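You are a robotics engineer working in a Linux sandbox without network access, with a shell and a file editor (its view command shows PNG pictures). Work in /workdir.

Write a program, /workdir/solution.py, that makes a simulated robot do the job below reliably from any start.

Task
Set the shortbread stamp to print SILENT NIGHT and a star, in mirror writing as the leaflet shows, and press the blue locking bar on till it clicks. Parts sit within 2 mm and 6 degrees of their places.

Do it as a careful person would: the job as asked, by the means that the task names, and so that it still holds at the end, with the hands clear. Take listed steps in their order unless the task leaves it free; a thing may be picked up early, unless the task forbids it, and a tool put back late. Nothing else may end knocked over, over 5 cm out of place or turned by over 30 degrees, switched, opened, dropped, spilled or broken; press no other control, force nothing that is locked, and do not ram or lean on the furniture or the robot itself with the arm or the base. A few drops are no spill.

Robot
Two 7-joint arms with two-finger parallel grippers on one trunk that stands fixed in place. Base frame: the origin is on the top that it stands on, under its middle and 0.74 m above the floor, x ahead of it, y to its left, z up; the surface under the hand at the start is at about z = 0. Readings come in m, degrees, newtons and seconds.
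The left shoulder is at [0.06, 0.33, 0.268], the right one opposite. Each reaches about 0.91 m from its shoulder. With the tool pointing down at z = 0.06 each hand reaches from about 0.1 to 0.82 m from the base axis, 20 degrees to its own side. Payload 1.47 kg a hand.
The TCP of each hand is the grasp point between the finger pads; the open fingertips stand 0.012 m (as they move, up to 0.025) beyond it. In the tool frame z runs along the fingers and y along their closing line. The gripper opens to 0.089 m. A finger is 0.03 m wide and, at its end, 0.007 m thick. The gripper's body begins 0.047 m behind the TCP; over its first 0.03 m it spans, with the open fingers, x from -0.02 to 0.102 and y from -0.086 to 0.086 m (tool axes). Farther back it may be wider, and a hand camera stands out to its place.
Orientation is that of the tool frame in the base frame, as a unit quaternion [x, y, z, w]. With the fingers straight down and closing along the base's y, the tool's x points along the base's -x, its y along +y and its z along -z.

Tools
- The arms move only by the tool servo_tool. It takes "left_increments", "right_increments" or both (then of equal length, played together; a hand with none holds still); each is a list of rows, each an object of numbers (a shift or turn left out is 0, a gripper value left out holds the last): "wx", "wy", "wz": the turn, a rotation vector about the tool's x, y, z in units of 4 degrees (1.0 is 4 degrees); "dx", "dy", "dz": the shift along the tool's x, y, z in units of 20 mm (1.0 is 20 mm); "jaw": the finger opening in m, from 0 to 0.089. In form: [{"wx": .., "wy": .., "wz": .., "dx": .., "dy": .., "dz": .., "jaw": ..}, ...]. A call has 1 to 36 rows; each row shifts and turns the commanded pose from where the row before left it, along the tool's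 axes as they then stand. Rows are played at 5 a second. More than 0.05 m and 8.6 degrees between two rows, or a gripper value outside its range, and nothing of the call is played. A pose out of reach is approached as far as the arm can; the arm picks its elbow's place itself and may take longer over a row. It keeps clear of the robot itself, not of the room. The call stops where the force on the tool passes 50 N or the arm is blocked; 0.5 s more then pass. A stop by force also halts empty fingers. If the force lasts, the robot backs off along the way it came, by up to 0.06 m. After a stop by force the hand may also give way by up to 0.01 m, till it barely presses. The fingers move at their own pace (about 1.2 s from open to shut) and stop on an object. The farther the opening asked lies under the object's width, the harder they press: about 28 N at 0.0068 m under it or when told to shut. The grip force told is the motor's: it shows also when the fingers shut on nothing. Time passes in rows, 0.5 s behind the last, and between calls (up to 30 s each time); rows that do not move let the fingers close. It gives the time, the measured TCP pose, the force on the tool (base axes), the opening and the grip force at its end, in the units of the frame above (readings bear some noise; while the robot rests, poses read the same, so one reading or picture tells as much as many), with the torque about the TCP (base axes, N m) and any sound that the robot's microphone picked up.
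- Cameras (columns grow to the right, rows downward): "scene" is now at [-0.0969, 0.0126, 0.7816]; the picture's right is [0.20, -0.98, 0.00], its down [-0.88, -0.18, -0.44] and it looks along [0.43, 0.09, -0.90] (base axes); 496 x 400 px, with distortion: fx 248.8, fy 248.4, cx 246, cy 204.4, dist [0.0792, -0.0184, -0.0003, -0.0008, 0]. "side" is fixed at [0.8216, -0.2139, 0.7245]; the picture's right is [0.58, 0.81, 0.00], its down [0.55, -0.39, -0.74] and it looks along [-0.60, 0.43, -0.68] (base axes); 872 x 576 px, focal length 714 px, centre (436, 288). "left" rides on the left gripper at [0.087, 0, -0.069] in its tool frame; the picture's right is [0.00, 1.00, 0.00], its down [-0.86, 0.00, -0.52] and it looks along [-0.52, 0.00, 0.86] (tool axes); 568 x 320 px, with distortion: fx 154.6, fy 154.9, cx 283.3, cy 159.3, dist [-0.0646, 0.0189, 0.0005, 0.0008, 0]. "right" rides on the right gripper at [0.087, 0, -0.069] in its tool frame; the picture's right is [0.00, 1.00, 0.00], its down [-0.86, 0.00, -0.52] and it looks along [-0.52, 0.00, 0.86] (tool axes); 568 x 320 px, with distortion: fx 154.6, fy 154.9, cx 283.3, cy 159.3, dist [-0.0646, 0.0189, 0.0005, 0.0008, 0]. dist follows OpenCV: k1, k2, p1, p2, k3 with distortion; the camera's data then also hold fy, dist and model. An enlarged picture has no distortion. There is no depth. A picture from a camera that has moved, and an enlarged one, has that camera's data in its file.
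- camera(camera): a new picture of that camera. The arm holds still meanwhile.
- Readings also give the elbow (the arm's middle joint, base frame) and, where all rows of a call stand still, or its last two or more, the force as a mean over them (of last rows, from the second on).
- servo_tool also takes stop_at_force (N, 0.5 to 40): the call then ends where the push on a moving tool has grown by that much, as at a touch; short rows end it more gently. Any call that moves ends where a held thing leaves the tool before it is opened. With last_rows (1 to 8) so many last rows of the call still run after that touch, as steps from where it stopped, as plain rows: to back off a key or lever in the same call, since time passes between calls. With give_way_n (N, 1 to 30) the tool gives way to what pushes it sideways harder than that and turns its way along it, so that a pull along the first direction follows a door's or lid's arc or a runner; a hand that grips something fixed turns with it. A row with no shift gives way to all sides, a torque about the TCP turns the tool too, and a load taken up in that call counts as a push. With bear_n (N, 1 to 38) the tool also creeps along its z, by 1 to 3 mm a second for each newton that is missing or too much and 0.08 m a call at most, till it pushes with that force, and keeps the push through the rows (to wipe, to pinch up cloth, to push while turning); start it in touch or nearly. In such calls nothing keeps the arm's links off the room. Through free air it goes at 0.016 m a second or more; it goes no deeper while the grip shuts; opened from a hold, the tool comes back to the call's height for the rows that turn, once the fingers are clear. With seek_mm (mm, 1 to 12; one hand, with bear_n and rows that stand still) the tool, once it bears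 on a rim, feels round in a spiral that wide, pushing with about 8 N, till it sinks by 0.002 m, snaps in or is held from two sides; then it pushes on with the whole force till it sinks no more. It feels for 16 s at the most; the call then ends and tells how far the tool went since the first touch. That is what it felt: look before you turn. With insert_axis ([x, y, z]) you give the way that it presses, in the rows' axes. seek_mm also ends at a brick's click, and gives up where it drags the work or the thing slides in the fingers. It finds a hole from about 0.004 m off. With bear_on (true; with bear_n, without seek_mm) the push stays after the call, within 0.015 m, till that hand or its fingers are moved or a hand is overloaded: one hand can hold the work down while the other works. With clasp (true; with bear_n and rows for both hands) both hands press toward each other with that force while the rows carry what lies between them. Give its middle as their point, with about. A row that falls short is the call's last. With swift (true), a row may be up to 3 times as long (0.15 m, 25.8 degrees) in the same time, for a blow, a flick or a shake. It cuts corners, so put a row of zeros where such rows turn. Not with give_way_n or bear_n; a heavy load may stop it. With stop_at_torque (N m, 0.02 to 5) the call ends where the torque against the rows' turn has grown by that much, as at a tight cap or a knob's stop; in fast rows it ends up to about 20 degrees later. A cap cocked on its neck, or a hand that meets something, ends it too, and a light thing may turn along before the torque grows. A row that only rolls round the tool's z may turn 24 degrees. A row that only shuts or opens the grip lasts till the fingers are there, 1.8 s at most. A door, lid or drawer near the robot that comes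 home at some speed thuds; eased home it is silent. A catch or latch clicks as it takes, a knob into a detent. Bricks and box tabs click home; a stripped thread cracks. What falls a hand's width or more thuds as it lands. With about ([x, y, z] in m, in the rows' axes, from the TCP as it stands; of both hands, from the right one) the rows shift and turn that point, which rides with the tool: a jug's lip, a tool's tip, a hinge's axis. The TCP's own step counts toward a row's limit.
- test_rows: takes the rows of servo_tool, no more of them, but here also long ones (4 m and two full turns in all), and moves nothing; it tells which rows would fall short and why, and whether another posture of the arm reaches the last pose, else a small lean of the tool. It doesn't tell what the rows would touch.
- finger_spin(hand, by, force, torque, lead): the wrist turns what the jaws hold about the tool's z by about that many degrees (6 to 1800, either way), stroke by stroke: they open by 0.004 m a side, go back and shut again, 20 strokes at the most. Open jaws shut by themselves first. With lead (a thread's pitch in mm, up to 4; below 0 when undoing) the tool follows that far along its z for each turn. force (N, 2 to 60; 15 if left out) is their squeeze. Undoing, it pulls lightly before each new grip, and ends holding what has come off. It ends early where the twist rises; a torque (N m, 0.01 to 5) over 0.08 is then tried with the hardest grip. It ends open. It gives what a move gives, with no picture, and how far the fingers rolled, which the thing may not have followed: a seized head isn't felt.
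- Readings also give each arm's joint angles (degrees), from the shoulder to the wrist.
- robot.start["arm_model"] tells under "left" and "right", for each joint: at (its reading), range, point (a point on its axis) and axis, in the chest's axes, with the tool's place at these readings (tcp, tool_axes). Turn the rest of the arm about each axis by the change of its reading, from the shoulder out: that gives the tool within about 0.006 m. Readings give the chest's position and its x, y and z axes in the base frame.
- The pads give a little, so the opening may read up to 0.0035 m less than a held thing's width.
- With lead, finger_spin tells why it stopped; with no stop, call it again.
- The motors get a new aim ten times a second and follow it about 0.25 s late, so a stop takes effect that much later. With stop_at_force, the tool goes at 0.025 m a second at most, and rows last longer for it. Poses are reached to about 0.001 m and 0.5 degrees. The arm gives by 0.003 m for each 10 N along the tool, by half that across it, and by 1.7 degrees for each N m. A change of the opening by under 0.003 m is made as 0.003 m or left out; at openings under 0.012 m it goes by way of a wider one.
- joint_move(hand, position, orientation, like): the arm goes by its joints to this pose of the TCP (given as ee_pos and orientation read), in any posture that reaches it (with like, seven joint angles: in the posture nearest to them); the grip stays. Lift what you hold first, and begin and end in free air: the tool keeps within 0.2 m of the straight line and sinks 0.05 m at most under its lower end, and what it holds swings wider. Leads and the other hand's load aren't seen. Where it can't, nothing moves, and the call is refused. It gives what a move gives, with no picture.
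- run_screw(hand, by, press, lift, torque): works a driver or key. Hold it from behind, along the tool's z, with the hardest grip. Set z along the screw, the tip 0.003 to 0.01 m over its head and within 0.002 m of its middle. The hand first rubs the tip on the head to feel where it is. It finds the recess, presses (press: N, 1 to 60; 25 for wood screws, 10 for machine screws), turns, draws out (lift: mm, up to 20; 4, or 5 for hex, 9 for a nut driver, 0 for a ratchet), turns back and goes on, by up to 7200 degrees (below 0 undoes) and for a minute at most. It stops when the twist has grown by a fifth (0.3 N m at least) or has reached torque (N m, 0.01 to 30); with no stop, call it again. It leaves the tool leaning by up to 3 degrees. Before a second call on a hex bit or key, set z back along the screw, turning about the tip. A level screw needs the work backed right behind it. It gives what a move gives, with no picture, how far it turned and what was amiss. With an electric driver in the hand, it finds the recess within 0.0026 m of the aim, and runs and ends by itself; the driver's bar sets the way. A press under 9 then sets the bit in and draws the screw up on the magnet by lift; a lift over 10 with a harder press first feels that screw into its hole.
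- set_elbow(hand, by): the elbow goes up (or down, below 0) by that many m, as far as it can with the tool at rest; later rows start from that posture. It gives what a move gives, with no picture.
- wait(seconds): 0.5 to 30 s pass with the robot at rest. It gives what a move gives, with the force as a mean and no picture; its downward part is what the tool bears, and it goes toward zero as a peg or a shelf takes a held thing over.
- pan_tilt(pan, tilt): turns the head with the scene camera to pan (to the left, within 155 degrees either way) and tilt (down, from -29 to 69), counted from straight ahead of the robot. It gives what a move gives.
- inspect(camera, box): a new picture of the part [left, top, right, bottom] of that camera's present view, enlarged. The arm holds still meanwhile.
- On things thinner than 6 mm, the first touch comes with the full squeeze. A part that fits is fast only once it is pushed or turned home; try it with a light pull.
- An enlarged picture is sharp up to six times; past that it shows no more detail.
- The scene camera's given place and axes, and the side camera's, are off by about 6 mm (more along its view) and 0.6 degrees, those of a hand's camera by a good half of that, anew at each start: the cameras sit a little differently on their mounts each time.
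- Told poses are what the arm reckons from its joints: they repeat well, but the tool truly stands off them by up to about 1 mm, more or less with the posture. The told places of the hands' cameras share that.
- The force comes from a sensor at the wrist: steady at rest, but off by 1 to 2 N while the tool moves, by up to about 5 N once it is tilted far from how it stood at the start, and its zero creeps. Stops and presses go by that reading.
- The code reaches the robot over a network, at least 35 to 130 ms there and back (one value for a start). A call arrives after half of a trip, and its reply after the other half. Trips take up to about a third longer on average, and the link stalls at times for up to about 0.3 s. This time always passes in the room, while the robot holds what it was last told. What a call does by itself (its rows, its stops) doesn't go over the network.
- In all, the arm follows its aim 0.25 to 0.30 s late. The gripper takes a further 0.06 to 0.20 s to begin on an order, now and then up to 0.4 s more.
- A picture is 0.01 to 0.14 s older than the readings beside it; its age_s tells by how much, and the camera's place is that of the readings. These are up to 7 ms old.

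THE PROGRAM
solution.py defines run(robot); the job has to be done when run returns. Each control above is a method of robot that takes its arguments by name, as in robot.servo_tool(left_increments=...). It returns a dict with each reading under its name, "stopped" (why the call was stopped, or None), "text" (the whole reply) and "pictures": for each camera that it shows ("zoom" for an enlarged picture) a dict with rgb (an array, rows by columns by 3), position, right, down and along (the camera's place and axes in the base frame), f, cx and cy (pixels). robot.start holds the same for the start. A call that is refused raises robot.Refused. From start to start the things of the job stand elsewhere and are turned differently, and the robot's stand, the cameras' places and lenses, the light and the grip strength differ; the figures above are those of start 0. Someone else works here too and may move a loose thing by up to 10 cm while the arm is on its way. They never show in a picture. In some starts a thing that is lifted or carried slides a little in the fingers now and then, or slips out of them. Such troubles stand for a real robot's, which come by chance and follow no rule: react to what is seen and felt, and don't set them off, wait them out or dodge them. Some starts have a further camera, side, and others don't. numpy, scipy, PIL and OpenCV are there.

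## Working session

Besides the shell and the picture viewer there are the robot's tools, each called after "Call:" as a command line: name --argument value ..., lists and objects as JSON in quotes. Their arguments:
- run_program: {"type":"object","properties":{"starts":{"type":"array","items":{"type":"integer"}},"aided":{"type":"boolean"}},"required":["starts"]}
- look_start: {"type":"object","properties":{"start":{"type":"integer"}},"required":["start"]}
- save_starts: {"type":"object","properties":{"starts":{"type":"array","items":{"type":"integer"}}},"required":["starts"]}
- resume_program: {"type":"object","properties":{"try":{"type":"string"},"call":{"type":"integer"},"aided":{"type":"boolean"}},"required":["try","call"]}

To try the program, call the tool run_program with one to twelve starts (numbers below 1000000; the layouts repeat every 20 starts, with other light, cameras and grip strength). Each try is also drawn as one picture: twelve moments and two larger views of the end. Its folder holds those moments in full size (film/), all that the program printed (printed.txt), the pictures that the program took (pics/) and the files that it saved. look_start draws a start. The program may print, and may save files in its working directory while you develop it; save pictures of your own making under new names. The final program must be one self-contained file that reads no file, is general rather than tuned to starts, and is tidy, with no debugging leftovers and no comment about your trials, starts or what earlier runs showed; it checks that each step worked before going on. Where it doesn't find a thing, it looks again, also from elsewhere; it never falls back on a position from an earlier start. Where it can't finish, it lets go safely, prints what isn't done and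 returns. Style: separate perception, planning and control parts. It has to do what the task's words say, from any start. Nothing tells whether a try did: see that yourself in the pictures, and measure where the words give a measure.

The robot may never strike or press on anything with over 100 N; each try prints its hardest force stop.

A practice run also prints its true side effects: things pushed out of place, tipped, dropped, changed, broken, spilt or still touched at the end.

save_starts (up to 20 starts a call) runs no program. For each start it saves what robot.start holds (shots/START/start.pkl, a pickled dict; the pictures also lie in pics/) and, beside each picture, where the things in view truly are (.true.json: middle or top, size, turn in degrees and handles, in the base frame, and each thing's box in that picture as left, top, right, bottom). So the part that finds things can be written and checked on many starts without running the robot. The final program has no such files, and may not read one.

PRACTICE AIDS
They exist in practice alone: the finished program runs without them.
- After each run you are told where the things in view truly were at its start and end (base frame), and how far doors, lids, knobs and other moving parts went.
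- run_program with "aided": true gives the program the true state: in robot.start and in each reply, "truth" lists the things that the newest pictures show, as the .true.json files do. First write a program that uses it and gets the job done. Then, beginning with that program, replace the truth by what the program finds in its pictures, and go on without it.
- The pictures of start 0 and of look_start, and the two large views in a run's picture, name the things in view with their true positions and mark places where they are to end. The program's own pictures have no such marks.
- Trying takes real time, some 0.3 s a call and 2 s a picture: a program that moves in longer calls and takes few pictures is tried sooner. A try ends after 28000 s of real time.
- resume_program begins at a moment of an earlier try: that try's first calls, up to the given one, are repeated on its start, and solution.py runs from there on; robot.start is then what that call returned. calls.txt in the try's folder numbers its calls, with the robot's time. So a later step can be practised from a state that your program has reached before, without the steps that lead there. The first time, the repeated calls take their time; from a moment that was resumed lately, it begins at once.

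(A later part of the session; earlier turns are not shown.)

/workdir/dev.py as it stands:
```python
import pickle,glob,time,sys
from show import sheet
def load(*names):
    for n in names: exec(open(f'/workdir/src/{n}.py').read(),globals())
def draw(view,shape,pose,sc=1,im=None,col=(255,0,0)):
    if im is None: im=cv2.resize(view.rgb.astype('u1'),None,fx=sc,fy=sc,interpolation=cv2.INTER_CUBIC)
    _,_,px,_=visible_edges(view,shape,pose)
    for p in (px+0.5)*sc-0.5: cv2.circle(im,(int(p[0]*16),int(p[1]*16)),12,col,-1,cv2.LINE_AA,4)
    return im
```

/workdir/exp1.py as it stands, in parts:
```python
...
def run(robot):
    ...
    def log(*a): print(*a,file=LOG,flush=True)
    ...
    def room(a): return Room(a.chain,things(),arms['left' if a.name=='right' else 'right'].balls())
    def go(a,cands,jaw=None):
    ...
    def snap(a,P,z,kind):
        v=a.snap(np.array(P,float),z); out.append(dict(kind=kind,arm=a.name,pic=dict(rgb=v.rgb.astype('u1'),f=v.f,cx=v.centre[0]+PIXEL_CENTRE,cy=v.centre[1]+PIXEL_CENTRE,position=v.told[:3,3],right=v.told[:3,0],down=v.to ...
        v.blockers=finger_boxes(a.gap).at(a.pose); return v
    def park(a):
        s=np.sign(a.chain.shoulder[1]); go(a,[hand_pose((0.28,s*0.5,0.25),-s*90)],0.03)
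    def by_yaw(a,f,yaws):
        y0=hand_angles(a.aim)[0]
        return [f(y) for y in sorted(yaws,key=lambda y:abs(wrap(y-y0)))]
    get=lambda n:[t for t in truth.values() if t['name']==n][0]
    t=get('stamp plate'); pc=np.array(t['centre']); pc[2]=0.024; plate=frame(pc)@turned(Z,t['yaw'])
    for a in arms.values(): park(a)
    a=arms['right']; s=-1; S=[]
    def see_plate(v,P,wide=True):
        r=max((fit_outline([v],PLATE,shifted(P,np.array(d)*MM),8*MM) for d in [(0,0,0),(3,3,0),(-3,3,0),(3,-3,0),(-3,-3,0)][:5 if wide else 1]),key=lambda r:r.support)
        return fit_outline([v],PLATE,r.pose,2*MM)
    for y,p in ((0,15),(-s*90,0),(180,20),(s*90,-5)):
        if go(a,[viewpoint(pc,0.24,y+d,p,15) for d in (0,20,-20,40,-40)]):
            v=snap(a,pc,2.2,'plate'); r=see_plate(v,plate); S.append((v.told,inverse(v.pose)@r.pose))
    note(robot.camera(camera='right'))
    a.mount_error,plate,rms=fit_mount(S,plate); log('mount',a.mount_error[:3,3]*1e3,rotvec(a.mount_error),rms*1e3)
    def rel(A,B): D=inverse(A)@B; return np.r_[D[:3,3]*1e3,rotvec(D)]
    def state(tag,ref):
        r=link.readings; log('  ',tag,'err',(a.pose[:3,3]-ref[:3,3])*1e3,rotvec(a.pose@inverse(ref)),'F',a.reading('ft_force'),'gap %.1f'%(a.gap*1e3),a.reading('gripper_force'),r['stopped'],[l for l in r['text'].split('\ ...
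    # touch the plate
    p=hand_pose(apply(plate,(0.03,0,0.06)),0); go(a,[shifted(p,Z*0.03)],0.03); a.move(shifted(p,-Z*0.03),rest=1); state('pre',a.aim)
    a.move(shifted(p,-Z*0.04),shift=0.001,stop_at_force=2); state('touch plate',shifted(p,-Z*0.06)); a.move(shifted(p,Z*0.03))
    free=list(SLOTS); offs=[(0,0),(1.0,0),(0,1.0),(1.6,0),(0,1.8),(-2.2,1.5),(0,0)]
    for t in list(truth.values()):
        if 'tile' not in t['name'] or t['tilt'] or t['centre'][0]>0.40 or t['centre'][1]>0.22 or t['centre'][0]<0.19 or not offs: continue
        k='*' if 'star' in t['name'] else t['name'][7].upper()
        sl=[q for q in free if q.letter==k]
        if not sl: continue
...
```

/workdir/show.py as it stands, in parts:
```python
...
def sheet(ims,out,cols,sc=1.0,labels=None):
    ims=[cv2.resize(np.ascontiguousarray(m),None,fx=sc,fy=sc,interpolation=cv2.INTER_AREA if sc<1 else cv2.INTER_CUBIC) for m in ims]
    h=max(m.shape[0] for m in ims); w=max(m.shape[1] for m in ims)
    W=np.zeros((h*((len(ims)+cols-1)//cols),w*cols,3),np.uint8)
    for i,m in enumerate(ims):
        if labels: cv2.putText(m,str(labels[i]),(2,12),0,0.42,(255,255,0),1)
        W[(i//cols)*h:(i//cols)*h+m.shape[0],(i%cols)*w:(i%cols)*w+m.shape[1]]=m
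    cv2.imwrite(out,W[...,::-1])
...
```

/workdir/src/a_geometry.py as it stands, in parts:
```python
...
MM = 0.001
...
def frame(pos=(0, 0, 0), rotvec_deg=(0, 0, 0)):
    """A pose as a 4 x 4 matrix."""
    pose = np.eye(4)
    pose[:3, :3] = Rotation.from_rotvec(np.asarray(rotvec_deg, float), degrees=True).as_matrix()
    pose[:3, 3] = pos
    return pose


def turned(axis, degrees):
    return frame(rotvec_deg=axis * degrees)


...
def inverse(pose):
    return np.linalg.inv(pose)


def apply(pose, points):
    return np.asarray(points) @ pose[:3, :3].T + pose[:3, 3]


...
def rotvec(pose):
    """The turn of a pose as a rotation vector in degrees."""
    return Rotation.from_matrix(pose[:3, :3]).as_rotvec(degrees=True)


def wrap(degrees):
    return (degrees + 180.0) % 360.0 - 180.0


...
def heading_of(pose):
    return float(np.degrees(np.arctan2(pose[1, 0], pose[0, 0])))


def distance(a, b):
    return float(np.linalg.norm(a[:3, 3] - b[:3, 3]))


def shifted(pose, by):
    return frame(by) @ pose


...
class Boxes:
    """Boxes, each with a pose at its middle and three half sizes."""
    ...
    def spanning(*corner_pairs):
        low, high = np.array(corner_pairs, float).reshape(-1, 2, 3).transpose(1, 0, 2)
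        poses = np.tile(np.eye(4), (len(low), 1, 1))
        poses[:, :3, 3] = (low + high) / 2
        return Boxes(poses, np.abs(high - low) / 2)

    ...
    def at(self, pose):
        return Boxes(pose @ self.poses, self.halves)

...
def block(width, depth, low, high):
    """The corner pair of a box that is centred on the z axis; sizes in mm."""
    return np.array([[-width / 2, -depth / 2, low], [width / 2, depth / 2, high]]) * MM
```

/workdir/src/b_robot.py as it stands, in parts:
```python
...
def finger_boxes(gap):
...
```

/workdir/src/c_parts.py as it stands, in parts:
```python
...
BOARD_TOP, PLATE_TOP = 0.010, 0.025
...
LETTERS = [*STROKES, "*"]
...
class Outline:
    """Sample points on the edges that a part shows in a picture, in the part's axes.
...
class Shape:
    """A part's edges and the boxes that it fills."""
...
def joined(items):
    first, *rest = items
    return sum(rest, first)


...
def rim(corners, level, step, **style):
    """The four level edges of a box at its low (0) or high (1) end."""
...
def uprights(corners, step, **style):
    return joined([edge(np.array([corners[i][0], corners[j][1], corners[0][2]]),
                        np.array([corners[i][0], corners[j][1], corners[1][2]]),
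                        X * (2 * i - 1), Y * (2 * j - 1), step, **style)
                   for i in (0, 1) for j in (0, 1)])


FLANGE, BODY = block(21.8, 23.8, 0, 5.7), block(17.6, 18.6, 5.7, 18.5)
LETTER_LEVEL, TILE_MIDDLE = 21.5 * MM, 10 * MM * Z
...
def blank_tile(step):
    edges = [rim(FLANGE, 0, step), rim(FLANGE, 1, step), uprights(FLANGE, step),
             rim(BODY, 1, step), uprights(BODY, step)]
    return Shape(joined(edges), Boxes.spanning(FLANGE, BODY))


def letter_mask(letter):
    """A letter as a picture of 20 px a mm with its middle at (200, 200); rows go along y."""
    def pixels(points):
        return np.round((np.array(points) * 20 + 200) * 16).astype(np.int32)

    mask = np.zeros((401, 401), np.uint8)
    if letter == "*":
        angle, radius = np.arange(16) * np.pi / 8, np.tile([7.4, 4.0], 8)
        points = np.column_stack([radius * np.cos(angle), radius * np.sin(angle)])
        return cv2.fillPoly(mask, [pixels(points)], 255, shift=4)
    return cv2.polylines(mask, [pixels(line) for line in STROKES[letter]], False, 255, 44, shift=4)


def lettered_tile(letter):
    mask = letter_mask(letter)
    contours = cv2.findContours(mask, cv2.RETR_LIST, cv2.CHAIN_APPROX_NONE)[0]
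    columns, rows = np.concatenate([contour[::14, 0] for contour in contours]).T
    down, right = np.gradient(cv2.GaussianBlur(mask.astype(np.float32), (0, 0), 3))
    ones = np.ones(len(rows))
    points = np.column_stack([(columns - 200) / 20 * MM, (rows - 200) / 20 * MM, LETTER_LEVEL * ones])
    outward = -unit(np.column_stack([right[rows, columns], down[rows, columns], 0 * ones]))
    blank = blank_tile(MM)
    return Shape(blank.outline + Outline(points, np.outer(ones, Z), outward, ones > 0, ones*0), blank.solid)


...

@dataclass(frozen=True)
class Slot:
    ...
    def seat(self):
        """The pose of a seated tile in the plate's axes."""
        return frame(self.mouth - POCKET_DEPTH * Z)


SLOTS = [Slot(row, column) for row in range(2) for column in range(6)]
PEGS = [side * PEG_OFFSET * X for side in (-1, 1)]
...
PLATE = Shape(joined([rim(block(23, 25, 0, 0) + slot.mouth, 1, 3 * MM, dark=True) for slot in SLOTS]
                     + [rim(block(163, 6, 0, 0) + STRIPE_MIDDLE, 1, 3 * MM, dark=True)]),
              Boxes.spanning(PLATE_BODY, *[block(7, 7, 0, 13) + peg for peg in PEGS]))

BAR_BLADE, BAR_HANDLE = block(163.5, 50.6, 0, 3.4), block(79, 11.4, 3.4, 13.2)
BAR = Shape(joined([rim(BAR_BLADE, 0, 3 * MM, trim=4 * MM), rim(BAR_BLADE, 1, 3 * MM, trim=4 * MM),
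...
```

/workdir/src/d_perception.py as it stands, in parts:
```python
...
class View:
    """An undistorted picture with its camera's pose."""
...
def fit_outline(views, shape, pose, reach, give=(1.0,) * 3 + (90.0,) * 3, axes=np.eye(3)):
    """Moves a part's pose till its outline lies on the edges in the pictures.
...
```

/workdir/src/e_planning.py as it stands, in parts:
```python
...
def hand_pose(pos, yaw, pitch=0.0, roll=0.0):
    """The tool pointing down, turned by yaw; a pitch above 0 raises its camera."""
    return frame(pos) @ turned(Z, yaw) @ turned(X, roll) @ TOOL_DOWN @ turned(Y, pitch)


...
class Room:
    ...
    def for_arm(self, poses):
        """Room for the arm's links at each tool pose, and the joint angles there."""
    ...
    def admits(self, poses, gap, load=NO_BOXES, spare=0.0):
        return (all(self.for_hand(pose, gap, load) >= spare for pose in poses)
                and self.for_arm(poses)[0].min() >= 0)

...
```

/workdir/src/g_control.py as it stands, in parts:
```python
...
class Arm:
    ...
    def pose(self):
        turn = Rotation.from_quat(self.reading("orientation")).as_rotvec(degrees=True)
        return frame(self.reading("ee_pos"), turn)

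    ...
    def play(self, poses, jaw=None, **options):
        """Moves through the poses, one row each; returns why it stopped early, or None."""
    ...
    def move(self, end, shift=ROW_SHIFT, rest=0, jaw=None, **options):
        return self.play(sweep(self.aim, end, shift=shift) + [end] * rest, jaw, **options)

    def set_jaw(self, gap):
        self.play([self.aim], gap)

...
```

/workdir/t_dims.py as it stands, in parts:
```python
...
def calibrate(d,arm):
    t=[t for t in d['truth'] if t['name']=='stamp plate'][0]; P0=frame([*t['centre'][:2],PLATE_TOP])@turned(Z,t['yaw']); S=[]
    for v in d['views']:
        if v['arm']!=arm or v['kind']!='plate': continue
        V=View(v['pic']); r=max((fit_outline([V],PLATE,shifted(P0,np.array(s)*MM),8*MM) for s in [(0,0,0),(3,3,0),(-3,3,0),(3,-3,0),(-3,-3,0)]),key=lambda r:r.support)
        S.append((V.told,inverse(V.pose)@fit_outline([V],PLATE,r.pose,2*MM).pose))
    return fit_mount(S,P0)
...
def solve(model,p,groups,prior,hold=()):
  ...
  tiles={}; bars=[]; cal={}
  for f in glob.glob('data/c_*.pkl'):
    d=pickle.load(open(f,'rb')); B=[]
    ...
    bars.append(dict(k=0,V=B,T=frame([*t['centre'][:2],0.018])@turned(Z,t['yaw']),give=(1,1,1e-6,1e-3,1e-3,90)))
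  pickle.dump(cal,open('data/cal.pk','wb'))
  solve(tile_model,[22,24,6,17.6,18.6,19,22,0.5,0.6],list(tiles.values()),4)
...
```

```bash
cd /workdir && python3 - <<'E'
s=open('src/c_parts.py').read()
old=s[s.index("FLANGE, BODY ="):s.index("def letter_mask")]
new='''FLANGE, BODY = block(21.9, 23.9, 0, 5.7), block(17.6, 18.6, 5.7, 18.9)
LETTER_LEVEL, LETTER_CAP, TILE_MIDDLE = 21.95 * MM, 0.6 * MM, 10 * MM * Z
TILE_SOLID = Boxes.spanning(FLANGE, BODY, block(12, 14, 18.9, 22))


def stepped(base, top, step, relief, **base_style):
    """The shape of a small box that stands on a wide one."""
    edges = [rim(base, level, step, relief=relief, **base_style) for level in (0, 1)]
    edges += [uprights(base, step, relief=relief), uprights(top, step, relief=relief),
              rim(top[[0, 0]] * [(1, 1, 1), (-1, -1, 1)], 1, step), rim(top, 1, step, relief=relief)]
    return Shape(joined(edges), Boxes.spanning(base, top))


BLANK_TILE = stepped(FLANGE, BODY, MM, 0.45 * MM)


'''
s=s.replace(old,new)
old=s[s.index("    blank = blank_tile(MM)"):s.index("@dataclass(frozen=True)")]
new='''    printed = Outline(points, np.outer(ones, Z), outward, ones > 0, LETTER_CAP * ones)
    return Shape(BLANK_TILE.outline + printed, BLANK_TILE.solid)


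TILE_SHAPES = {None: BLANK_TILE, **{letter: lettered_tile(letter) for letter in LETTERS}}


'''
s=s.replace(old,new)
old=s[s.index("BAR_BLADE, BAR_HANDLE ="):]
new='''BLADE, HANDLE = block(163.8, 50.8, 0, 3.7), block(79.5, 11.5, 3.7, 13.4)
BAR = stepped(BLADE, HANDLE, 3 * MM, 0.4 * MM, trim=4 * MM)
BAR.outline += joined([rim(block(7.9, 7.9, 3.7, 3.7) + peg, 1, MM, dark=True) for peg in PEGS])
'''
s=s.replace(old,new)
open('src/c_parts.py','w').write(s)
E
cat > t_held.py <<'E'
from t_dims import *
ims=[]
def rel(A,B): D=inverse(A)@B; return np.r_[D[:3,3]*1e3,rotvec(D)]
for f in ('runs/007_start12','runs/007_start18'):
    d=pickle.load(open(f+'/views.pkl','rb')); E,plate,rms=calibrate(d,'right'); W=d['views']
    for i,v in enumerate(W):
        if v['kind'].startswith('held') and v['gap']>0.018:
            k=v['kind'][5]; V=View(v['pic'],E); V.blockers=finger_boxes(v['gap']-0.001).at(v['pose'])
            ax=v['pose'][:3,:3]; out=[]
            for give in ((1,1,1,.01,90,.01),(1,1,0.0005,.01,2,.01)):
                best=max((fit_outline([V],TILE_SHAPES[k],v['pose']@inverse(h),2*MM,give,ax) for h in [frame((0,0,0.033))@turned(Z,fl)@TOOL_DOWN for fl in (0,180)]),key=lambda r:r.support)
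                out.append(best)
            U=View(W[i+1]['pic'],E); U.blockers=V.blockers+TILE_SOLID.at(best.pose); p=fit_outline([U],PLATE,plate,4*MM); p=fit_outline([U],PLATE,p.pose,1.5*MM)
            sl=min(SLOTS,key=lambda s:distance(p.pose@s.seat,best.pose))
            print('%-14s'%v['kind'],*['hand %s %.2f seat %s |'%(np.r_[(inverse(v['pose'])@r.pose)[:3,3]*1e3,rel(v['pose']@TOOL_DOWN,r.pose)[4] if abs(rel(v['pose']@TOOL_DOWN,r.pose)[5])<90 else 99],r.support,rel(p.pose@sl.seat,r.pose)[[0,1,2,5]]) for r in out])
            ims.append(draw(V,TILE_SHAPES[k],out[0].pose,2)[40:600,300:840])
sheet(ims[::3][:6],'pics/m.png',3,1)
E
python3 t_held.py
```

```text
held I 28      hand [-0.05  0.54 33.37  0.95] 0.83 seat [ 1.12 -0.3  25.1  -0.36] | hand [ 0.04  0.55 33.22 99.  ] 0.83 seat [  1.03  -0.28  25.25 179.63] |
held I rim     hand [ 0.1   0.1  32.75 -0.23] 0.81 seat [ 1.65 -0.39  5.47 -2.45] | hand [ 0.03  0.09 32.85 -0.13] 0.81 seat [ 1.73 -0.4   5.37 -2.45] |
held I seated  hand [ 1.35  0.58 32.49 99.  ] 0.78 seat [ -1.79   0.13   0.21 177.86] | hand [ 0.53  0.6  33.01  1.66] 0.78 seat [-0.95  0.12 -0.3  -2.13] |
held E 28      hand [-0.35  0.09 34.16  0.86] 0.71 seat [ 1.12 -1.42 24.26  0.15] | hand [ 0.79  0.15 32.48 -0.15] 0.68 seat [-0.02 -1.35 25.94  0.15] |
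held E rim     hand [-0.3   0.47 34.18  0.19] 0.72 seat [ 2.25  0.47  5.46 -1.43] | hand [ 0.4   0.46 33.11 -0.62] 0.72 seat [ 1.54  0.5   6.52 -1.42] |
held E seated  hand [ 1.36  0.19 32.26  1.58] 0.69 seat [-2.17 -0.64  0.69 -1.57] | hand [ 0.63  0.17 32.84  1.28] 0.69 seat [-1.43 -0.7   0.11 -1.57] |
held H 28      hand [-0.32  0.52 32.84 99.  ] 0.70 seat [  1.07   0.47  26.08 179.79] | hand [-0.36  0.51 32.89 99.  ] 0.70 seat [  1.1    0.47  26.03 179.79] |
held H rim     hand [-0.16  0.39 33.07 99.  ] 0.72 seat [  0.37   0.51   5.31 177.89] | hand [-0.14  0.39 33.05 99.  ] 0.72 seat [  0.35   0.51   5.32 177.89] |
held H seated  hand [ 3.4   0.24 29.84 99.  ] 0.66 seat [ -4.08  -0.18   2.7  178.13] | hand [-0.25  0.43 32.64 99.  ] 0.67 seat [ -0.42  -0.17  -0.09 178.15] |
held * 28      hand [ 0.21  0.08 33.72  0.07] 0.78 seat [ 0.32 -0.05 27.26 -0.29] | hand [ 0.43  0.06 33.36 -0.27] 0.78 seat [ 0.09 -0.06 27.61 -0.29] |
held * rim     hand [ 0.59  0.05 33.94 99.  ] 0.78 seat [  2.24   0.47   5.49 179.77] | hand [ 0.87  0.02 33.5  -0.26] 0.79 seat [ 1.96  0.44  5.94 -0.23] |
held * seated  hand [-0.09  0.53 33.93 99.  ] 0.71 seat [  0.09   0.32  -0.64 179.21] | hand [ 0.99  0.56 33.1  -0.52] 0.71 seat [-0.96  0.36  0.21 -0.78] |
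held S 28      hand [-0.64 -0.71 31.85 -3.24] 0.61 seat [ 0.66 -0.79 26.83  0.9 ] | hand [-1.51 -0.64 33.09 -2.56] 0.60 seat [ 1.52 -0.71 25.6   0.9 ] |
held S rim     hand [ 3.16 -0.91 29.83  1.19] 0.75 seat [-4.3  -1.61  9.24 -2.61] | hand [ 0.88 -0.61 32.82  1.84] 0.54 seat [-2.13 -1.56  6.15 -2.63] |
held S seated  hand [ 3.86 -0.82 29.73 99.  ] 0.77 seat [ -4.93   0.34   3.75 178.47] | hand [ 0.13 -0.95 32.5  -0.22] 0.67 seat [-1.3   0.01  0.86 -1.36] |
held I 28      hand [ 1.45 -0.41 31.8   1.89] 0.37 seat [-1.94 -1.65 28.59 -0.13] | hand [ 0.47 -0.37 32.95  1.31] 0.34 seat [-0.97 -1.61 27.44 -0.13] |
held I rim     hand [-0.49 -0.44 32.61 -3.2 ] 0.44 seat [ 1.16 -0.16 11.53  0.07] | hand [-0.68 -0.39 33.06 -2.1 ] 0.43 seat [ 1.36 -0.12 11.09  0.06] |
held I seated  hand [ 2.44 -0.57 28.29 99.  ] 0.44 seat [  -4.13    0.04   10.7  -179.52] | hand [-0.34 -0.39 32.93 99.  ] 0.38 seat [  -1.21    0.24    6.14 -179.81] |
held N 28      hand [-0.31  0.1  32.37 -0.42] 0.70 seat [  0.56  -0.53  27.21 178.9 ] | hand [-1.43  0.07 33.19 -0.99] 0.75 seat [ -0.56  -0.48  26.37 178.9 ] |
held N rim     hand [-1.16 -0.18 34.4  99.  ] 0.56 seat [ 1.01  0.27  3.08 -0.6 ] | hand [-0.31 -0.08 32.68 99.  ] 0.59 seat [ 1.81  0.14  4.82 -0.58] |
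held N seated  hand [ 1.24  0.17 31.36 99.  ] 0.71 seat [ 3.64  0.35  1.66 -0.37] | hand [-0.15  0.2  32.44 99.  ] 0.71 seat [ 2.29  0.33  0.54 -0.37] |
held I 28      hand [-1.39 -0.39 33.55 99.  ] 0.74 seat [   2.49    1.63   22.34 -177.04] | hand [-1.31 -0.4  33.43 99.  ] 0.73 seat [   2.41    1.61   22.45 -177.04] |
held I rim     hand [-0.61 -0.2  32.53 99.  ] 0.68 seat [  0.92  -0.51   6.63 175.17] | hand [-1.06 -0.09 32.98 -0.21] 0.69 seat [ 1.39 -0.49  6.18 -4.5 ] |
held I seated  hand [ 3.87 -0.86 29.29 99.  ] 0.73 seat [ -4.79   0.26   4.51 179.04] | hand [ 0.33 -0.55 32.16  0.17] 0.55 seat [-1.19  0.19  1.69 -0.55] |
held H 28      hand [ 0.48 -0.9  33.23 -0.7 ] 0.72 seat [ 0.05 -0.82 27.2   0.12] | hand [ 0.56 -0.92 33.14 99.  ] 0.73 seat [  -0.04   -0.84   27.29 -179.84] |
```

```bash
cd /workdir && python3 - <<'E'
s=open('exp1.py').read()
head=s[:s.index("    # touch the plate")].replace("pc[2]=0.024","pc[2]=PLATE_TOP").replace(",r['stopped'],[l for l in r['text'].split('\\n') if 'ound' in l or 'click' in l or 'touch' in l])",",(r['stopped'] or '')[:18])")
body='''    rng=np.random.default_rng(1)
    def mv(p,**k):
        s=a.move(p,**k)
        if not s: a.aim=a.aim@frame(*np.split(0.5*rel(a.aim,a.pose)*[MM,MM,MM,1,1,1],2))
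    for t in list(truth.values()):
        if 'tile' not in t['name'] or t['tilt'] or t['centre'][0]>0.40 or t['centre'][1]>0.22 or t['centre'][0]<0.19: continue
        k='*' if 'star' in t['name'] else t['name'][7].upper()
        if k not in 'NIHS*': continue
        T=frame([*t['centre'][:2],0.010])@turned(Z,t['yaw']); ok=False
        for flip in (0,180):
            Gp=hand_pose((0,0,0.008+0.025),flip)
            if room(a).admits([shifted(T@Gp,Z*0.03)],0.03) and abs(room(a).for_arm([T@Gp])[1][:,6]).max()<150: ok=True; break
        if ok and go(a,[shifted(T@Gp,Z*0.055)],0.03): break
    v=snap(a,apply(T,TILE_MIDDLE),5,'look '+k); give=(1,1,1e-6,1e-3,1e-3,90)
    r=fit_outline([v],TILE_SHAPES[k],T,3*MM,give); r=fit_outline([v],TILE_SHAPES[k],r.pose,1*MM,give); log(k,flip,'look',rel(T,r.pose),r.support); T=r.pose
    mv(shifted(T@Gp,Z*0.018),rest=1); mv(T@Gp,shift=0.005,rest=1,stop_at_force=5)
    a.set_jaw(0.012); state('shut',T@Gp); H=inverse(a.pose)@T
    H=frame(H[:3,3])@inverse(frame(rotvec_deg=rotvec(Gp)))
    mv(shifted(T@Gp,Z*0.06))
    for n,sl in enumerate(SLOTS+SLOTS[:6]):
        c=[plate@sl.seat@turned(Z,f) for f in (0,180)]
        c=[q for q in c if room(a).admits([shifted(q@inverse(H),Z*0.02)],0.02) and abs(room(a).for_arm([q@inverse(H)])[1][0,6])<160]
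        if not c: continue
        q=min(c,key=lambda q:abs(wrap(heading_of(q@inverse(H))-heading_of(a.aim)))); Sq=inverse(plate)@q
        go(a,[shifted(q@inverse(H),Z*0.035)]); mv(shifted(q@inverse(H),Z*0.024),rest=1)
        v=snap(a,apply(a.pose@H,TILE_MIDDLE),6,'held '+k); v.blockers=finger_boxes(a.gap-0.001).at(a.pose)
        r=fit_outline([v],TILE_SHAPES[k],a.pose@H,1.5*MM,(1,1,0.0003,.01,1,.01),a.pose[:3,:3]); dH=rel(a.pose@H,r.pose); H=inverse(a.pose)@r.pose
        w=snap(a,apply(plate,sl.mouth*0.6),2.2,'over '+k); w.blockers=w.blockers+TILE_SOLID.at(r.pose)
        rp=see_plate(w,plate,False); off=rng.uniform(-1.2,1.2,2)*(n%2)
        log(n,'x %.3f'%q[0,3],'dH',dH[[0,1,2,4]],round(r.support,2),'dplate',rel(plate,rp.pose)[[0,1,2,5]],round(rp.support,2),'off',off)
        plate=frame(rp.pose[:3,3])@turned(Z,heading_of(rp.pose))
        goal=plate@Sq@frame((off[0]*MM,off[1]*MM,0))@inverse(H)
        for h in (0.013,0.0075): mv(shifted(goal,Z*h),shift=0.005,rest=1)
        mv(shifted(goal,-Z*0.0015),shift=0.001,stop_at_force=2); state('land',goal)
        for rad in (0.7,1.2,1.8,2.4):
            if a.pose[2,3]-goal[2,3]<0.0015: break
            ring=[shifted(a.aim,rad*MM*np.array([np.cos(u),np.sin(u),0])) for u in np.arange(11)*2*np.pi/10+rad*3]
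            a.play([a.aim]+ring+[a.aim]*2,bear_n=2.5); state('ring %g'%rad,goal); a.aim=shifted(a.aim,Z*(a.pose[2,3]-a.aim[2,3]))
        mv(shifted(a.aim,Z*0.03),shift=0.005)
    pickle.dump(dict(views=out,truth=list(truth.values()),start=robot.start,plate=plate),open('views.pkl','wb'))
'''
open('exp2.py','w').write(head+body)
E
(cat src/a_geometry.py src/b_robot.py src/c_parts.py src/d_perception.py src/e_planning.py src/g_control.py exp2.py) > solution.py; python3 -c "import solution"
```

```text
(no output)
```

Call:
run_program --starts '[12,18]' --aided true

```text
start 12: the program ran to its end; ended at 256 s after 201 calls; force stops 0; side effects: stamp i1 is still touched; picture: runs/009_start12/film.png
truly, at the start (base frame, m): stamp plate middle [0.254, 0.008, 0.024], turned -90.0 degrees; letter s tile middle [0.411, -0.248, 0.021], turned 118.0 degrees; letter i tile middle [0.261, 0.141, 0.021], turned 168.0 degrees; letter l tile middle [0.161, 0.239, 0.021], turned 64.0 degrees; letter e tile middle [0.352, 0.116, 0.021], turned 7.0 degrees; letter n tile middle [0.223, -0.223, 0.021], turned -169.0 degrees; letter t tile middle [0.407, 0.151, 0.021], turned 125.0 degrees; letter n tile middle [0.161, -0.285, 0.021], turned 107.0 degrees; letter i tile middle [0.302, 0.257, 0.021], turned 101.0 degrees; letter g tile middle [0.415, -0.183, 0.021], turned -103.0 degrees; letter h tile middle [0.257, 0.184, 0.021], turned -121.0 degrees; letter t tile middle [0.298, 0.329, 0.021], turned -2.0 degrees; star tile middle [0.254, -0.177, 0.021], turned 104.0 degrees; locking bar middle [0.389, 0.008, 0.025], turned -90.0 degrees; letter j tile middle [0.323, -0.132, 0.021], turned -175.0 degrees; letter o tile middle [0.261, -0.132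, 0.021], turned -172.0 degrees
truly, at the end (base frame, m): stamp plate middle [0.252, 0.008, 0.024], turned -90.0 degrees; letter s tile middle [0.411, -0.248, 0.021], turned 118.0 degrees; letter i tile middle [0.287, -0.061, 0.061], turned 90.0 degrees; letter l tile middle [0.161, 0.239, 0.021], turned 64.0 degrees; letter e tile middle [0.352, 0.116, 0.021], turned 7.0 degrees; letter n tile middle [0.223, -0.223, 0.021], turned -169.0 degrees; letter t tile middle [0.407, 0.151, 0.021], turned 125.0 degrees; letter n tile middle [0.16, -0.285, 0.021], turned 107.0 degrees; letter i tile middle [0.302, 0.257, 0.021], turned 101.0 degrees; letter g tile middle [0.415, -0.183, 0.021], turned -103.0 degrees; letter h tile middle [0.257, 0.184, 0.021], turned -121.0 degrees; letter t tile middle [0.298, 0.329, 0.021], turned -2.0 degrees; star tile middle [0.254, -0.177, 0.021], turned 104.0 degrees; locking bar middle [0.389, 0.008, 0.025], turned -90.0 degrees; letter o tile middle [0.261, -0.132, 0.021], turned -172.0 degrees; letter j tile middle [0.323, -0.132, 0.021], turned -175.0 degrees

start 18: the program ran to its end; ended at 345 s after 229 calls; force stops 0; side effects: none; picture: runs/009_start18/film.png
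truly, at the start (base frame, m): stamp plate middle [0.224, -0.057, 0.024], turned 151.0 degrees; letter s tile middle [0.388, -0.312, 0.021], turned 175.0 degrees; letter i tile middle [0.393, 0.18, 0.021], turned -126.0 degrees; letter l tile middle [0.316, 0.223, 0.021], turned -8.0 degrees; letter e tile middle [0.31, 0.137, 0.021], turned -78.0 degrees; letter n tile middle [0.262, -0.252, 0.021], turned -129.0 degrees; letter t tile middle [0.422, 0.12, 0.021], turned -62.0 degrees; letter n tile middle [0.331, -0.34, 0.021], turned 9.0 degrees; letter i tile middle [0.326, 0.181, 0.021], turned -69.0 degrees; letter g tile middle [0.433, -0.216, 0.021], turned 64.0 degrees; letter h tile middle [0.208, 0.1, 0.021], turned 131.0 degrees; letter t tile middle [0.183, 0.212, 0.021], turned -169.0 degrees; star tile middle [0.205, -0.361, 0.021], turned -27.0 degrees; locking bar middle [0.4, -0.05, 0.025], turned -90.0 degrees; shortbread stamp leaflet middle [0.567, 0.02, 0.133], turned -90.0 degrees; letter y tile middle [0.272, -0.306, 0.021], turned -10.0 degrees
truly, at the end (base frame, m): stamp plate middle [0.23, -0.055, 0.024], turned 151.0 degrees; letter s tile middle [0.229, -0.096, 0.033], turned 151.0 degrees; letter i tile middle [0.393, 0.18, 0.021], turned -126.0 degrees; letter l tile middle [0.316, 0.223, 0.021], turned -8.0 degrees; letter e tile middle [0.31, 0.137, 0.021], turned -78.0 degrees; letter n tile middle [0.262, -0.252, 0.021], turned -130.0 degrees; letter t tile middle [0.422, 0.12, 0.021], turned -62.0 degrees; letter n tile middle [0.331, -0.34, 0.021], turned 9.0 degrees; letter i tile middle [0.326, 0.181, 0.021], turned -69.0 degrees; letter g tile middle [0.433, -0.216, 0.021], turned 64.0 degrees; letter h tile middle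 [0.208, 0.1, 0.021], turned 131.0 degrees; letter t tile middle [0.183, 0.212, 0.021], turned -169.0 degrees; star tile middle [0.205, -0.361, 0.021], turned -27.0 degrees; locking bar middle [0.4, -0.05, 0.025], turned -90.0 degrees; green work board middle [0.305, -0.05, 0.009], turned -90.0 degrees; letter o tile middle [0.272, -0.19, 0.021], turned -172.0 degrees
```

```bash
cd /workdir && cat > fmt2.py <<'E'
import sys,re
for f in sys.argv[1:]:
    for l in open(f):
        n=lambda s:[round(float(x),1) for x in re.findall(r'-?\d+\.\d*',s)]
        B=re.findall(r'\[[^\]]*\]',l)
        if ' dH ' in l: print('\n'+' '.join(l.split()[:3]),'dH',n(B[0]),'dP',n(B[1]),'off',n(B[2]),end=' ')
        elif 'land' in l or 'ring' in l: print(l.split()[0][0],n(B[0]),end=' ')
    print()
E
python3 fmt2.py runs/009_start12/log.txt runs/009_start18/log.txt | sed 's/, /,/g' | cut -c1-200
```

```text
0 x 0.290 dH [0.3,-0.3,-0.2,0.2] dP [0.1,0.6,0.5,-0.0] off [0.0,0.0] l [0.2,-0.2,-0.6] 
1 x 0.291 dH [0.1,-0.3,-0.3,-0.1] dP [0.1,-0.2,-0.0,0.0] off [-0.8,1.1] l [-0.1,-0.2,5.5] r [1.1,0.2,2.8] r [0.6,1.0,-1.0] 
2 x 0.291 dH [-0.1,0.1,-0.1,0.3] dP [0.4,-0.5,-0.1,0.2] off [-0.0,-0.0] l [-0.3,0.4,4.2] r [0.1,0.4,-0.9] 
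3 x 0.291 dH [0.3,0.4,0.1,0.1] dP [-0.1,-0.2,0.1,0.0] off [0.8,-0.2] l [0.0,-0.2,4.2] r [0.1,-0.2,-0.9] 
4 x 0.291 dH [-0.1,0.0,0.1,-0.9] dP [-0.1,-0.1,-0.1,-0.0] off [0.0,-0.0] l [0.0,0.1,-0.6] 
5 x 0.291 dH [-0.0,-0.6,-0.2,0.1] dP [0.1,-0.1,0.0,0.0] off [0.6,0.1] l [0.2,-0.3,4.4] r [0.1,-0.1,-1.2] 
6 x 0.218 dH [-0.1,-0.0,0.1,0.5] dP [-0.2,0.5,-0.3,-0.1] off [-0.0,0.0] l [-0.5,0.4,4.6] r [0.0,0.3,-0.8] 
7 x 0.219 dH [-0.0,0.3,0.1,0.2] dP [-0.1,-0.2,0.2,-0.0] off [-0.5,-0.1] l [-0.0,0.1,-0.6] 
8 x 0.218 dH [-0.2,0.4,-0.2,0.0] dP [0.1,-0.2,-0.1,0.0] off [-0.0,-0.0] l [0.2,0.8,4.7] r [-0.4,0.3,-0.8] 
9 x 0.218 dH [0.0,-0.7,-0.1,-0.0] dP [0.2,0.2,-0.0,-0.0] off [-0.7,-0.6] l [0.1,0.3,-0.9] 
10 x 0.219 dH [0.2,0.3,0.0,0.0] dP [-0.2,-0.3,0.1,-0.0] off [0.0,-0.0] l [-0.1,0.4,-1.0] 
11 x 0.219 dH [-0.1,0.5,0.1,0.0] dP [0.1,-0.3,0.1,-0.0] off [-0.0,1.1] l [0.0,1.1,4.7] r [0.4,0.4,4.6] r [-0.3,0.3,-0.7] 
12 x 0.290 dH [-0.2,-0.5,0.0,0.1] dP [0.0,-0.3,-0.1,-0.3] off [0.0,0.0] l [0.1,0.4,-0.8] 
13 x 0.290 dH [0.2,-0.1,-0.1,-0.1] dP [-0.3,0.0,0.0,0.0] off [0.1,-0.5] l [-0.4,0.5,4.1] r [-0.4,0.2,-1.0] 
14 x 0.290 dH [-0.1,0.2,-0.1,0.0] dP [0.1,-0.1,-0.1,0.0] off [-0.0,0.0] l [0.0,0.2,4.2] r [0.0,0.2,-1.2] 
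15 x 0.290 dH [0.2,0.1,0.2,-0.1] dP [-0.1,-0.1,0.3,-0.0] off [0.0,-0.9] l [-0.3,0.2,4.2] r [-0.4,0.3,-1.2] 
16 x 0.290 dH [0.1,0.0,-0.1,-0.3] dP [0.1,-0.3,-0.3,0.0] off [0.0,0.0] l [0.4,0.5,3.8] r [0.4,0.4,-0.9] 
17 x 0.289 dH [-0.5,-0.2,-0.1,0.1] dP [-0.1,0.2,-0.1,0.0] off [0.3,1.0] l [0.2,0.1,4.4] r [0.4,-0.1,4.2] r [0.4,-0.0,-0.5] 

0 x 0.268 dH [0.1,-0.4,-0.0,0.5] dP [-0.3,-0.9,0.0,0.0] off [0.0,0.0] l [0.1,0.3,5.0] r [0.5,0.4,-0.2] 
1 x 0.244 dH [0.0,-0.2,-0.1,-1.0] dP [-0.0,0.1,-0.0,-0.0] off [-0.8,1.1] l [0.3,0.4,5.0] r [0.3,0.6,0.6] 
2 x 0.220 dH [-0.2,0.1,-0.0,-0.3] dP [-0.2,0.5,-0.0,-0.2] off [-0.0,-0.0] l [0.1,0.1,0.1] 
3 x 0.195 dH [0.1,-0.0,-0.2,-0.4] dP [-0.0,0.3,0.1,0.0] off [0.8,-0.2] l [0.7,0.4,5.2] r [0.9,0.1,-0.3] 
4 x 0.171 dH [0.6,-0.1,0.0,0.1] dP [0.5,0.1,0.1,-0.0] off [0.0,-0.0] l [0.1,-0.1,-0.7] 
5 x 0.146 dH [0.0,0.2,-0.0,0.0] dP [-0.3,0.0,-0.0,0.0] off [0.6,0.1] l [0.6,-0.2,2.9] r [0.6,0.1,2.9] r [0.6,0.2,2.9] r [0.4,-0.2,2.9] r [0.1,-0.0,3.0] 
6 x 0.303 dH [0.4,0.0,-0.0,-0.3] dP [0.4,-0.7,0.2,-0.1] off [-0.0,0.0] l [-0.3,0.5,2.8] r [-0.2,0.5,2.8] r [-0.5,0.7,2.7] r [-0.1,0.2,2.7] r [-0.4,0.6,3.3] 
7 x 0.279 dH [0.2,-0.0,-0.0,-0.0] dP [0.4,0.2,-0.2,0.0] off [-0.5,-0.1] l [-0.2,-0.0,8.2] r [0.5,0.7,8.2] r [-0.5,0.1,4.0] r [0.3,-0.2,2.9] r [0.3,-0.0,2.9] 
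8 x 0.254 dH [0.3,-0.1,-0.0,0.1] dP [-0.6,-0.1,-0.1,-0.2] off [-0.0,-0.0] l [-0.3,0.2,7.7] r [0.1,0.4,2.7] r [0.0,0.3,2.7] r [0.0,-0.3,2.8] r [0.0,-0.3,2.9] 
9 x 0.231 dH [-0.1,0.3,0.0,-0.1] dP [-0.3,-0.0,-0.1,-0.0] off [-0.7,-0.6] l [0.2,0.3,8.6] r [0.2,0.3,8.5] r [-0.6,0.3,5.4] r [0.3,-0.4,3.0] r [0.4,-0.0,3.0] 
10 x 0.207 dH [-0.0,0.3,0.4,0.3] dP [-1.0,-0.2,0.0,-0.3] off [0.0,-0.0] l [-0.5,-0.2,8.3] r [-0.4,0.1,3.3] r [-0.5,0.2,3.3] r [-0.3,-0.4,3.4] r [0.2,0.3,3.3] 
11 x 0.184 dH [-0.1,0.0,0.1,0.2] dP [-0.2,-0.2,0.0,-0.1] off [-0.0,1.1] l [0.1,0.5,4.8] r [0.2,0.3,3.0] r [0.4,0.3,3.0] r [0.3,0.3,3.0] r [0.4,0.4,3.0] 
12 x 0.269 dH [-0.1,-0.2,0.0,0.4] dP [-0.6,-0.8,0.1,-0.2] off [0.0,0.0] l [-0.0,0.4,11.4] r [-0.0,0.4,11.3] r [-0.0,0.4,6.0] r [-0.0,-0.1,6.0] r [0.5,0.4,6.0] 
13 x 0.245 dH [0.3,0.4,-0.0,-0.2] dP [-0.8,0.1,-0.1,0.2] off [0.1,-0.5] l [0.1,-0.2,11.8] r [-0.4,-0.1,6.2] r [-0.8,0.1,5.9] r [0.5,0.0,6.3] r [0.2,0.2,6.3] 
14 x 0.222 dH [-0.0,0.3,0.0,0.3] dP [-0.3,-1.3,0.1,0.1] off [-0.0,0.0] l [1.1,1.3,12.2] r [0.7,1.1,12.3] r [0.3,0.9,12.3] r [-0.5,-0.6,8.3] r [0.6,0.8,6.1] 
15 x 0.199 dH [0.8,-0.5,-0.0,-0.3] dP [-1.2,-1.8,0.0,0.5] off [0.0,-0.9] l [0.1,0.4,-1.1] 
16 x 0.176 dH [-0.1,0.1,0.2,-0.5] dP [-0.1,0.4,-0.1,0.0] off [0.0,0.0] l [-0.0,0.2,-1.1] 
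17 x 0.152 dH [-0.4,-0.2,-0.0,-0.1] dP [0.1,0.2,0.2,-0.1] off [0.3,1.0] l [0.6,0.0,-1.4] 
```

```bash
cd /workdir && cat > t_plate2.py <<'E'
from t_dims import *
def model(p,k):
    L,W,rr,sl,sw,sy,pw,pd=p; A=block(L,W,-15,0)
    return Shape(joined([rim(block(pw,pd,0,0)+s.mouth,1,4.4*MM,dark=True) for s in SLOTS]+[rim(block(sl,sw,0,0)+Y*sy*MM,1,4.4*MM,dark=True),rim(A,1,4.4*MM,relief=rr*MM,trim=7*MM)]),Boxes.spanning(A))
cal=pickle.load(open('data/cal.pk','rb')); G=[]
for f in glob.glob('data/c_*.pkl'):
    d=pickle.load(open(f,'rb'))
    for v in d['views']:
        if v['kind']=='plate': G.append(dict(k=0,V=[View(v['pic'],cal[f,v['arm']][0])],T=cal[f,v['arm']][1],give=(1,1,1,90,90,90)))
    a,b=[v['pic'] for v in d['views'] if v['kind']=='mid'][:2]; print(a['along'],b['along'],a['cx'],a['cy'],b['cy'],a['f'],a['rgb'].shape)
p=solve(model,[190,124,1,163,6,56,23,25],G,0.1)
E
python3 t_plate2.py; python3 - <<'E'
import pickle,numpy as np,glob
for s in (0,3,5,7,11,14,17):
    d=pickle.load(open(f'/workdir/shots/{s}/start.pkl','rb'))
    print(s,[(k,d['pictures'][k]['rgb'].shape[:2],round(d['pictures'][k]['f'])) for k in d['pictures']],d['left_ee_pos'],d['right_ee_pos'],d['left_joint angles'][6],d['right_joint angles'][6],d['chest position'])
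E
```

```text
[ 0.33 -0.   -0.95] [ 0.33 -0.   -0.95] 280.7 459.0 201.7 486.9 (319, 568, 3)
[ 0.32  0.   -0.95] [ 0.32  0.   -0.95] 280.7 459.0 202.0 486.9 (319, 568, 3)
[189.8  123.85   0.2  163.     5.86  55.98  22.87  24.84] 0.16 0.961
[189.8  123.84  -0.03 163.02   5.85  56.01  22.86  24.84] 0.1 0.971
[189.86 123.88  -0.1  163.16   5.85  56.04  22.87  24.85] 0.09 0.974
[189.91 123.91  -0.13 163.15   5.85  56.06  22.88  24.86] 0.08 0.975
0 [('scene', (400, 496), 249), ('right', (320, 568), 155), ('left', (320, 568), 155), ('side', (576, 872), 714)] [0.4037, 0.4976, 0.3161] [0.3892, 0.0408, 0.3564] 144.7 -131.4 [-0.0001, -0.0, 0.268]
3 [('scene', (400, 496), 188), ('right', (320, 568), 155), ('left', (320, 568), 155), ('side', (576, 872), 692)] [0.3905, 0.2482, 0.3399] [0.4436, -0.132, 0.2606] -158.4 -150.2 [0.0, 0.0002, 0.2679]
5 [('scene', (400, 496), 241), ('right', (320, 568), 155), ('left', (320, 568), 155), ('side', (576, 872), 636)] [0.4519, 0.1011, 0.2504] [0.3534, -0.1685, 0.3552] -149.9 -137.8 [-0.0, -0.0, 0.268]
7 [('scene', (400, 496), 238), ('right', (320, 568), 155), ('left', (320, 568), 155), ('side', (576, 872), 656)] [0.3788, 0.099, 0.333] [0.3944, -0.2941, 0.2746] -141.0 -145.4 [0.0002, 0.0001, 0.2678]
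11 [('scene', (400, 496), 235), ('right', (320, 568), 155), ('left', (320, 568), 155), ('side', (576, 872), 779)] [0.3983, 0.2352, 0.3006] [0.4403, -0.1422, 0.2564] -157.1 -146.6 [0.0001, 0.0001, 0.268]
14 [('scene', (400, 496), 220), ('right', (320, 568), 155), ('left', (320, 568), 155), ('side', (576, 872), 791)] [0.4311, 0.4737, 0.2851] [0.4628, 0.0089, 0.2657] 149.2 -138.3 [-0.0002, 0.0, 0.2682]
17 [('scene', (400, 496), 253), ('right', (320, 568), 155), ('left', (320, 568), 155), ('side', (576, 872), 653)] [0.4449, 0.1272, 0.2635] [0.4258, -0.1809, 0.2832] -150.8 -139.3 [0.0001, 0.0001, 0.2679]
```

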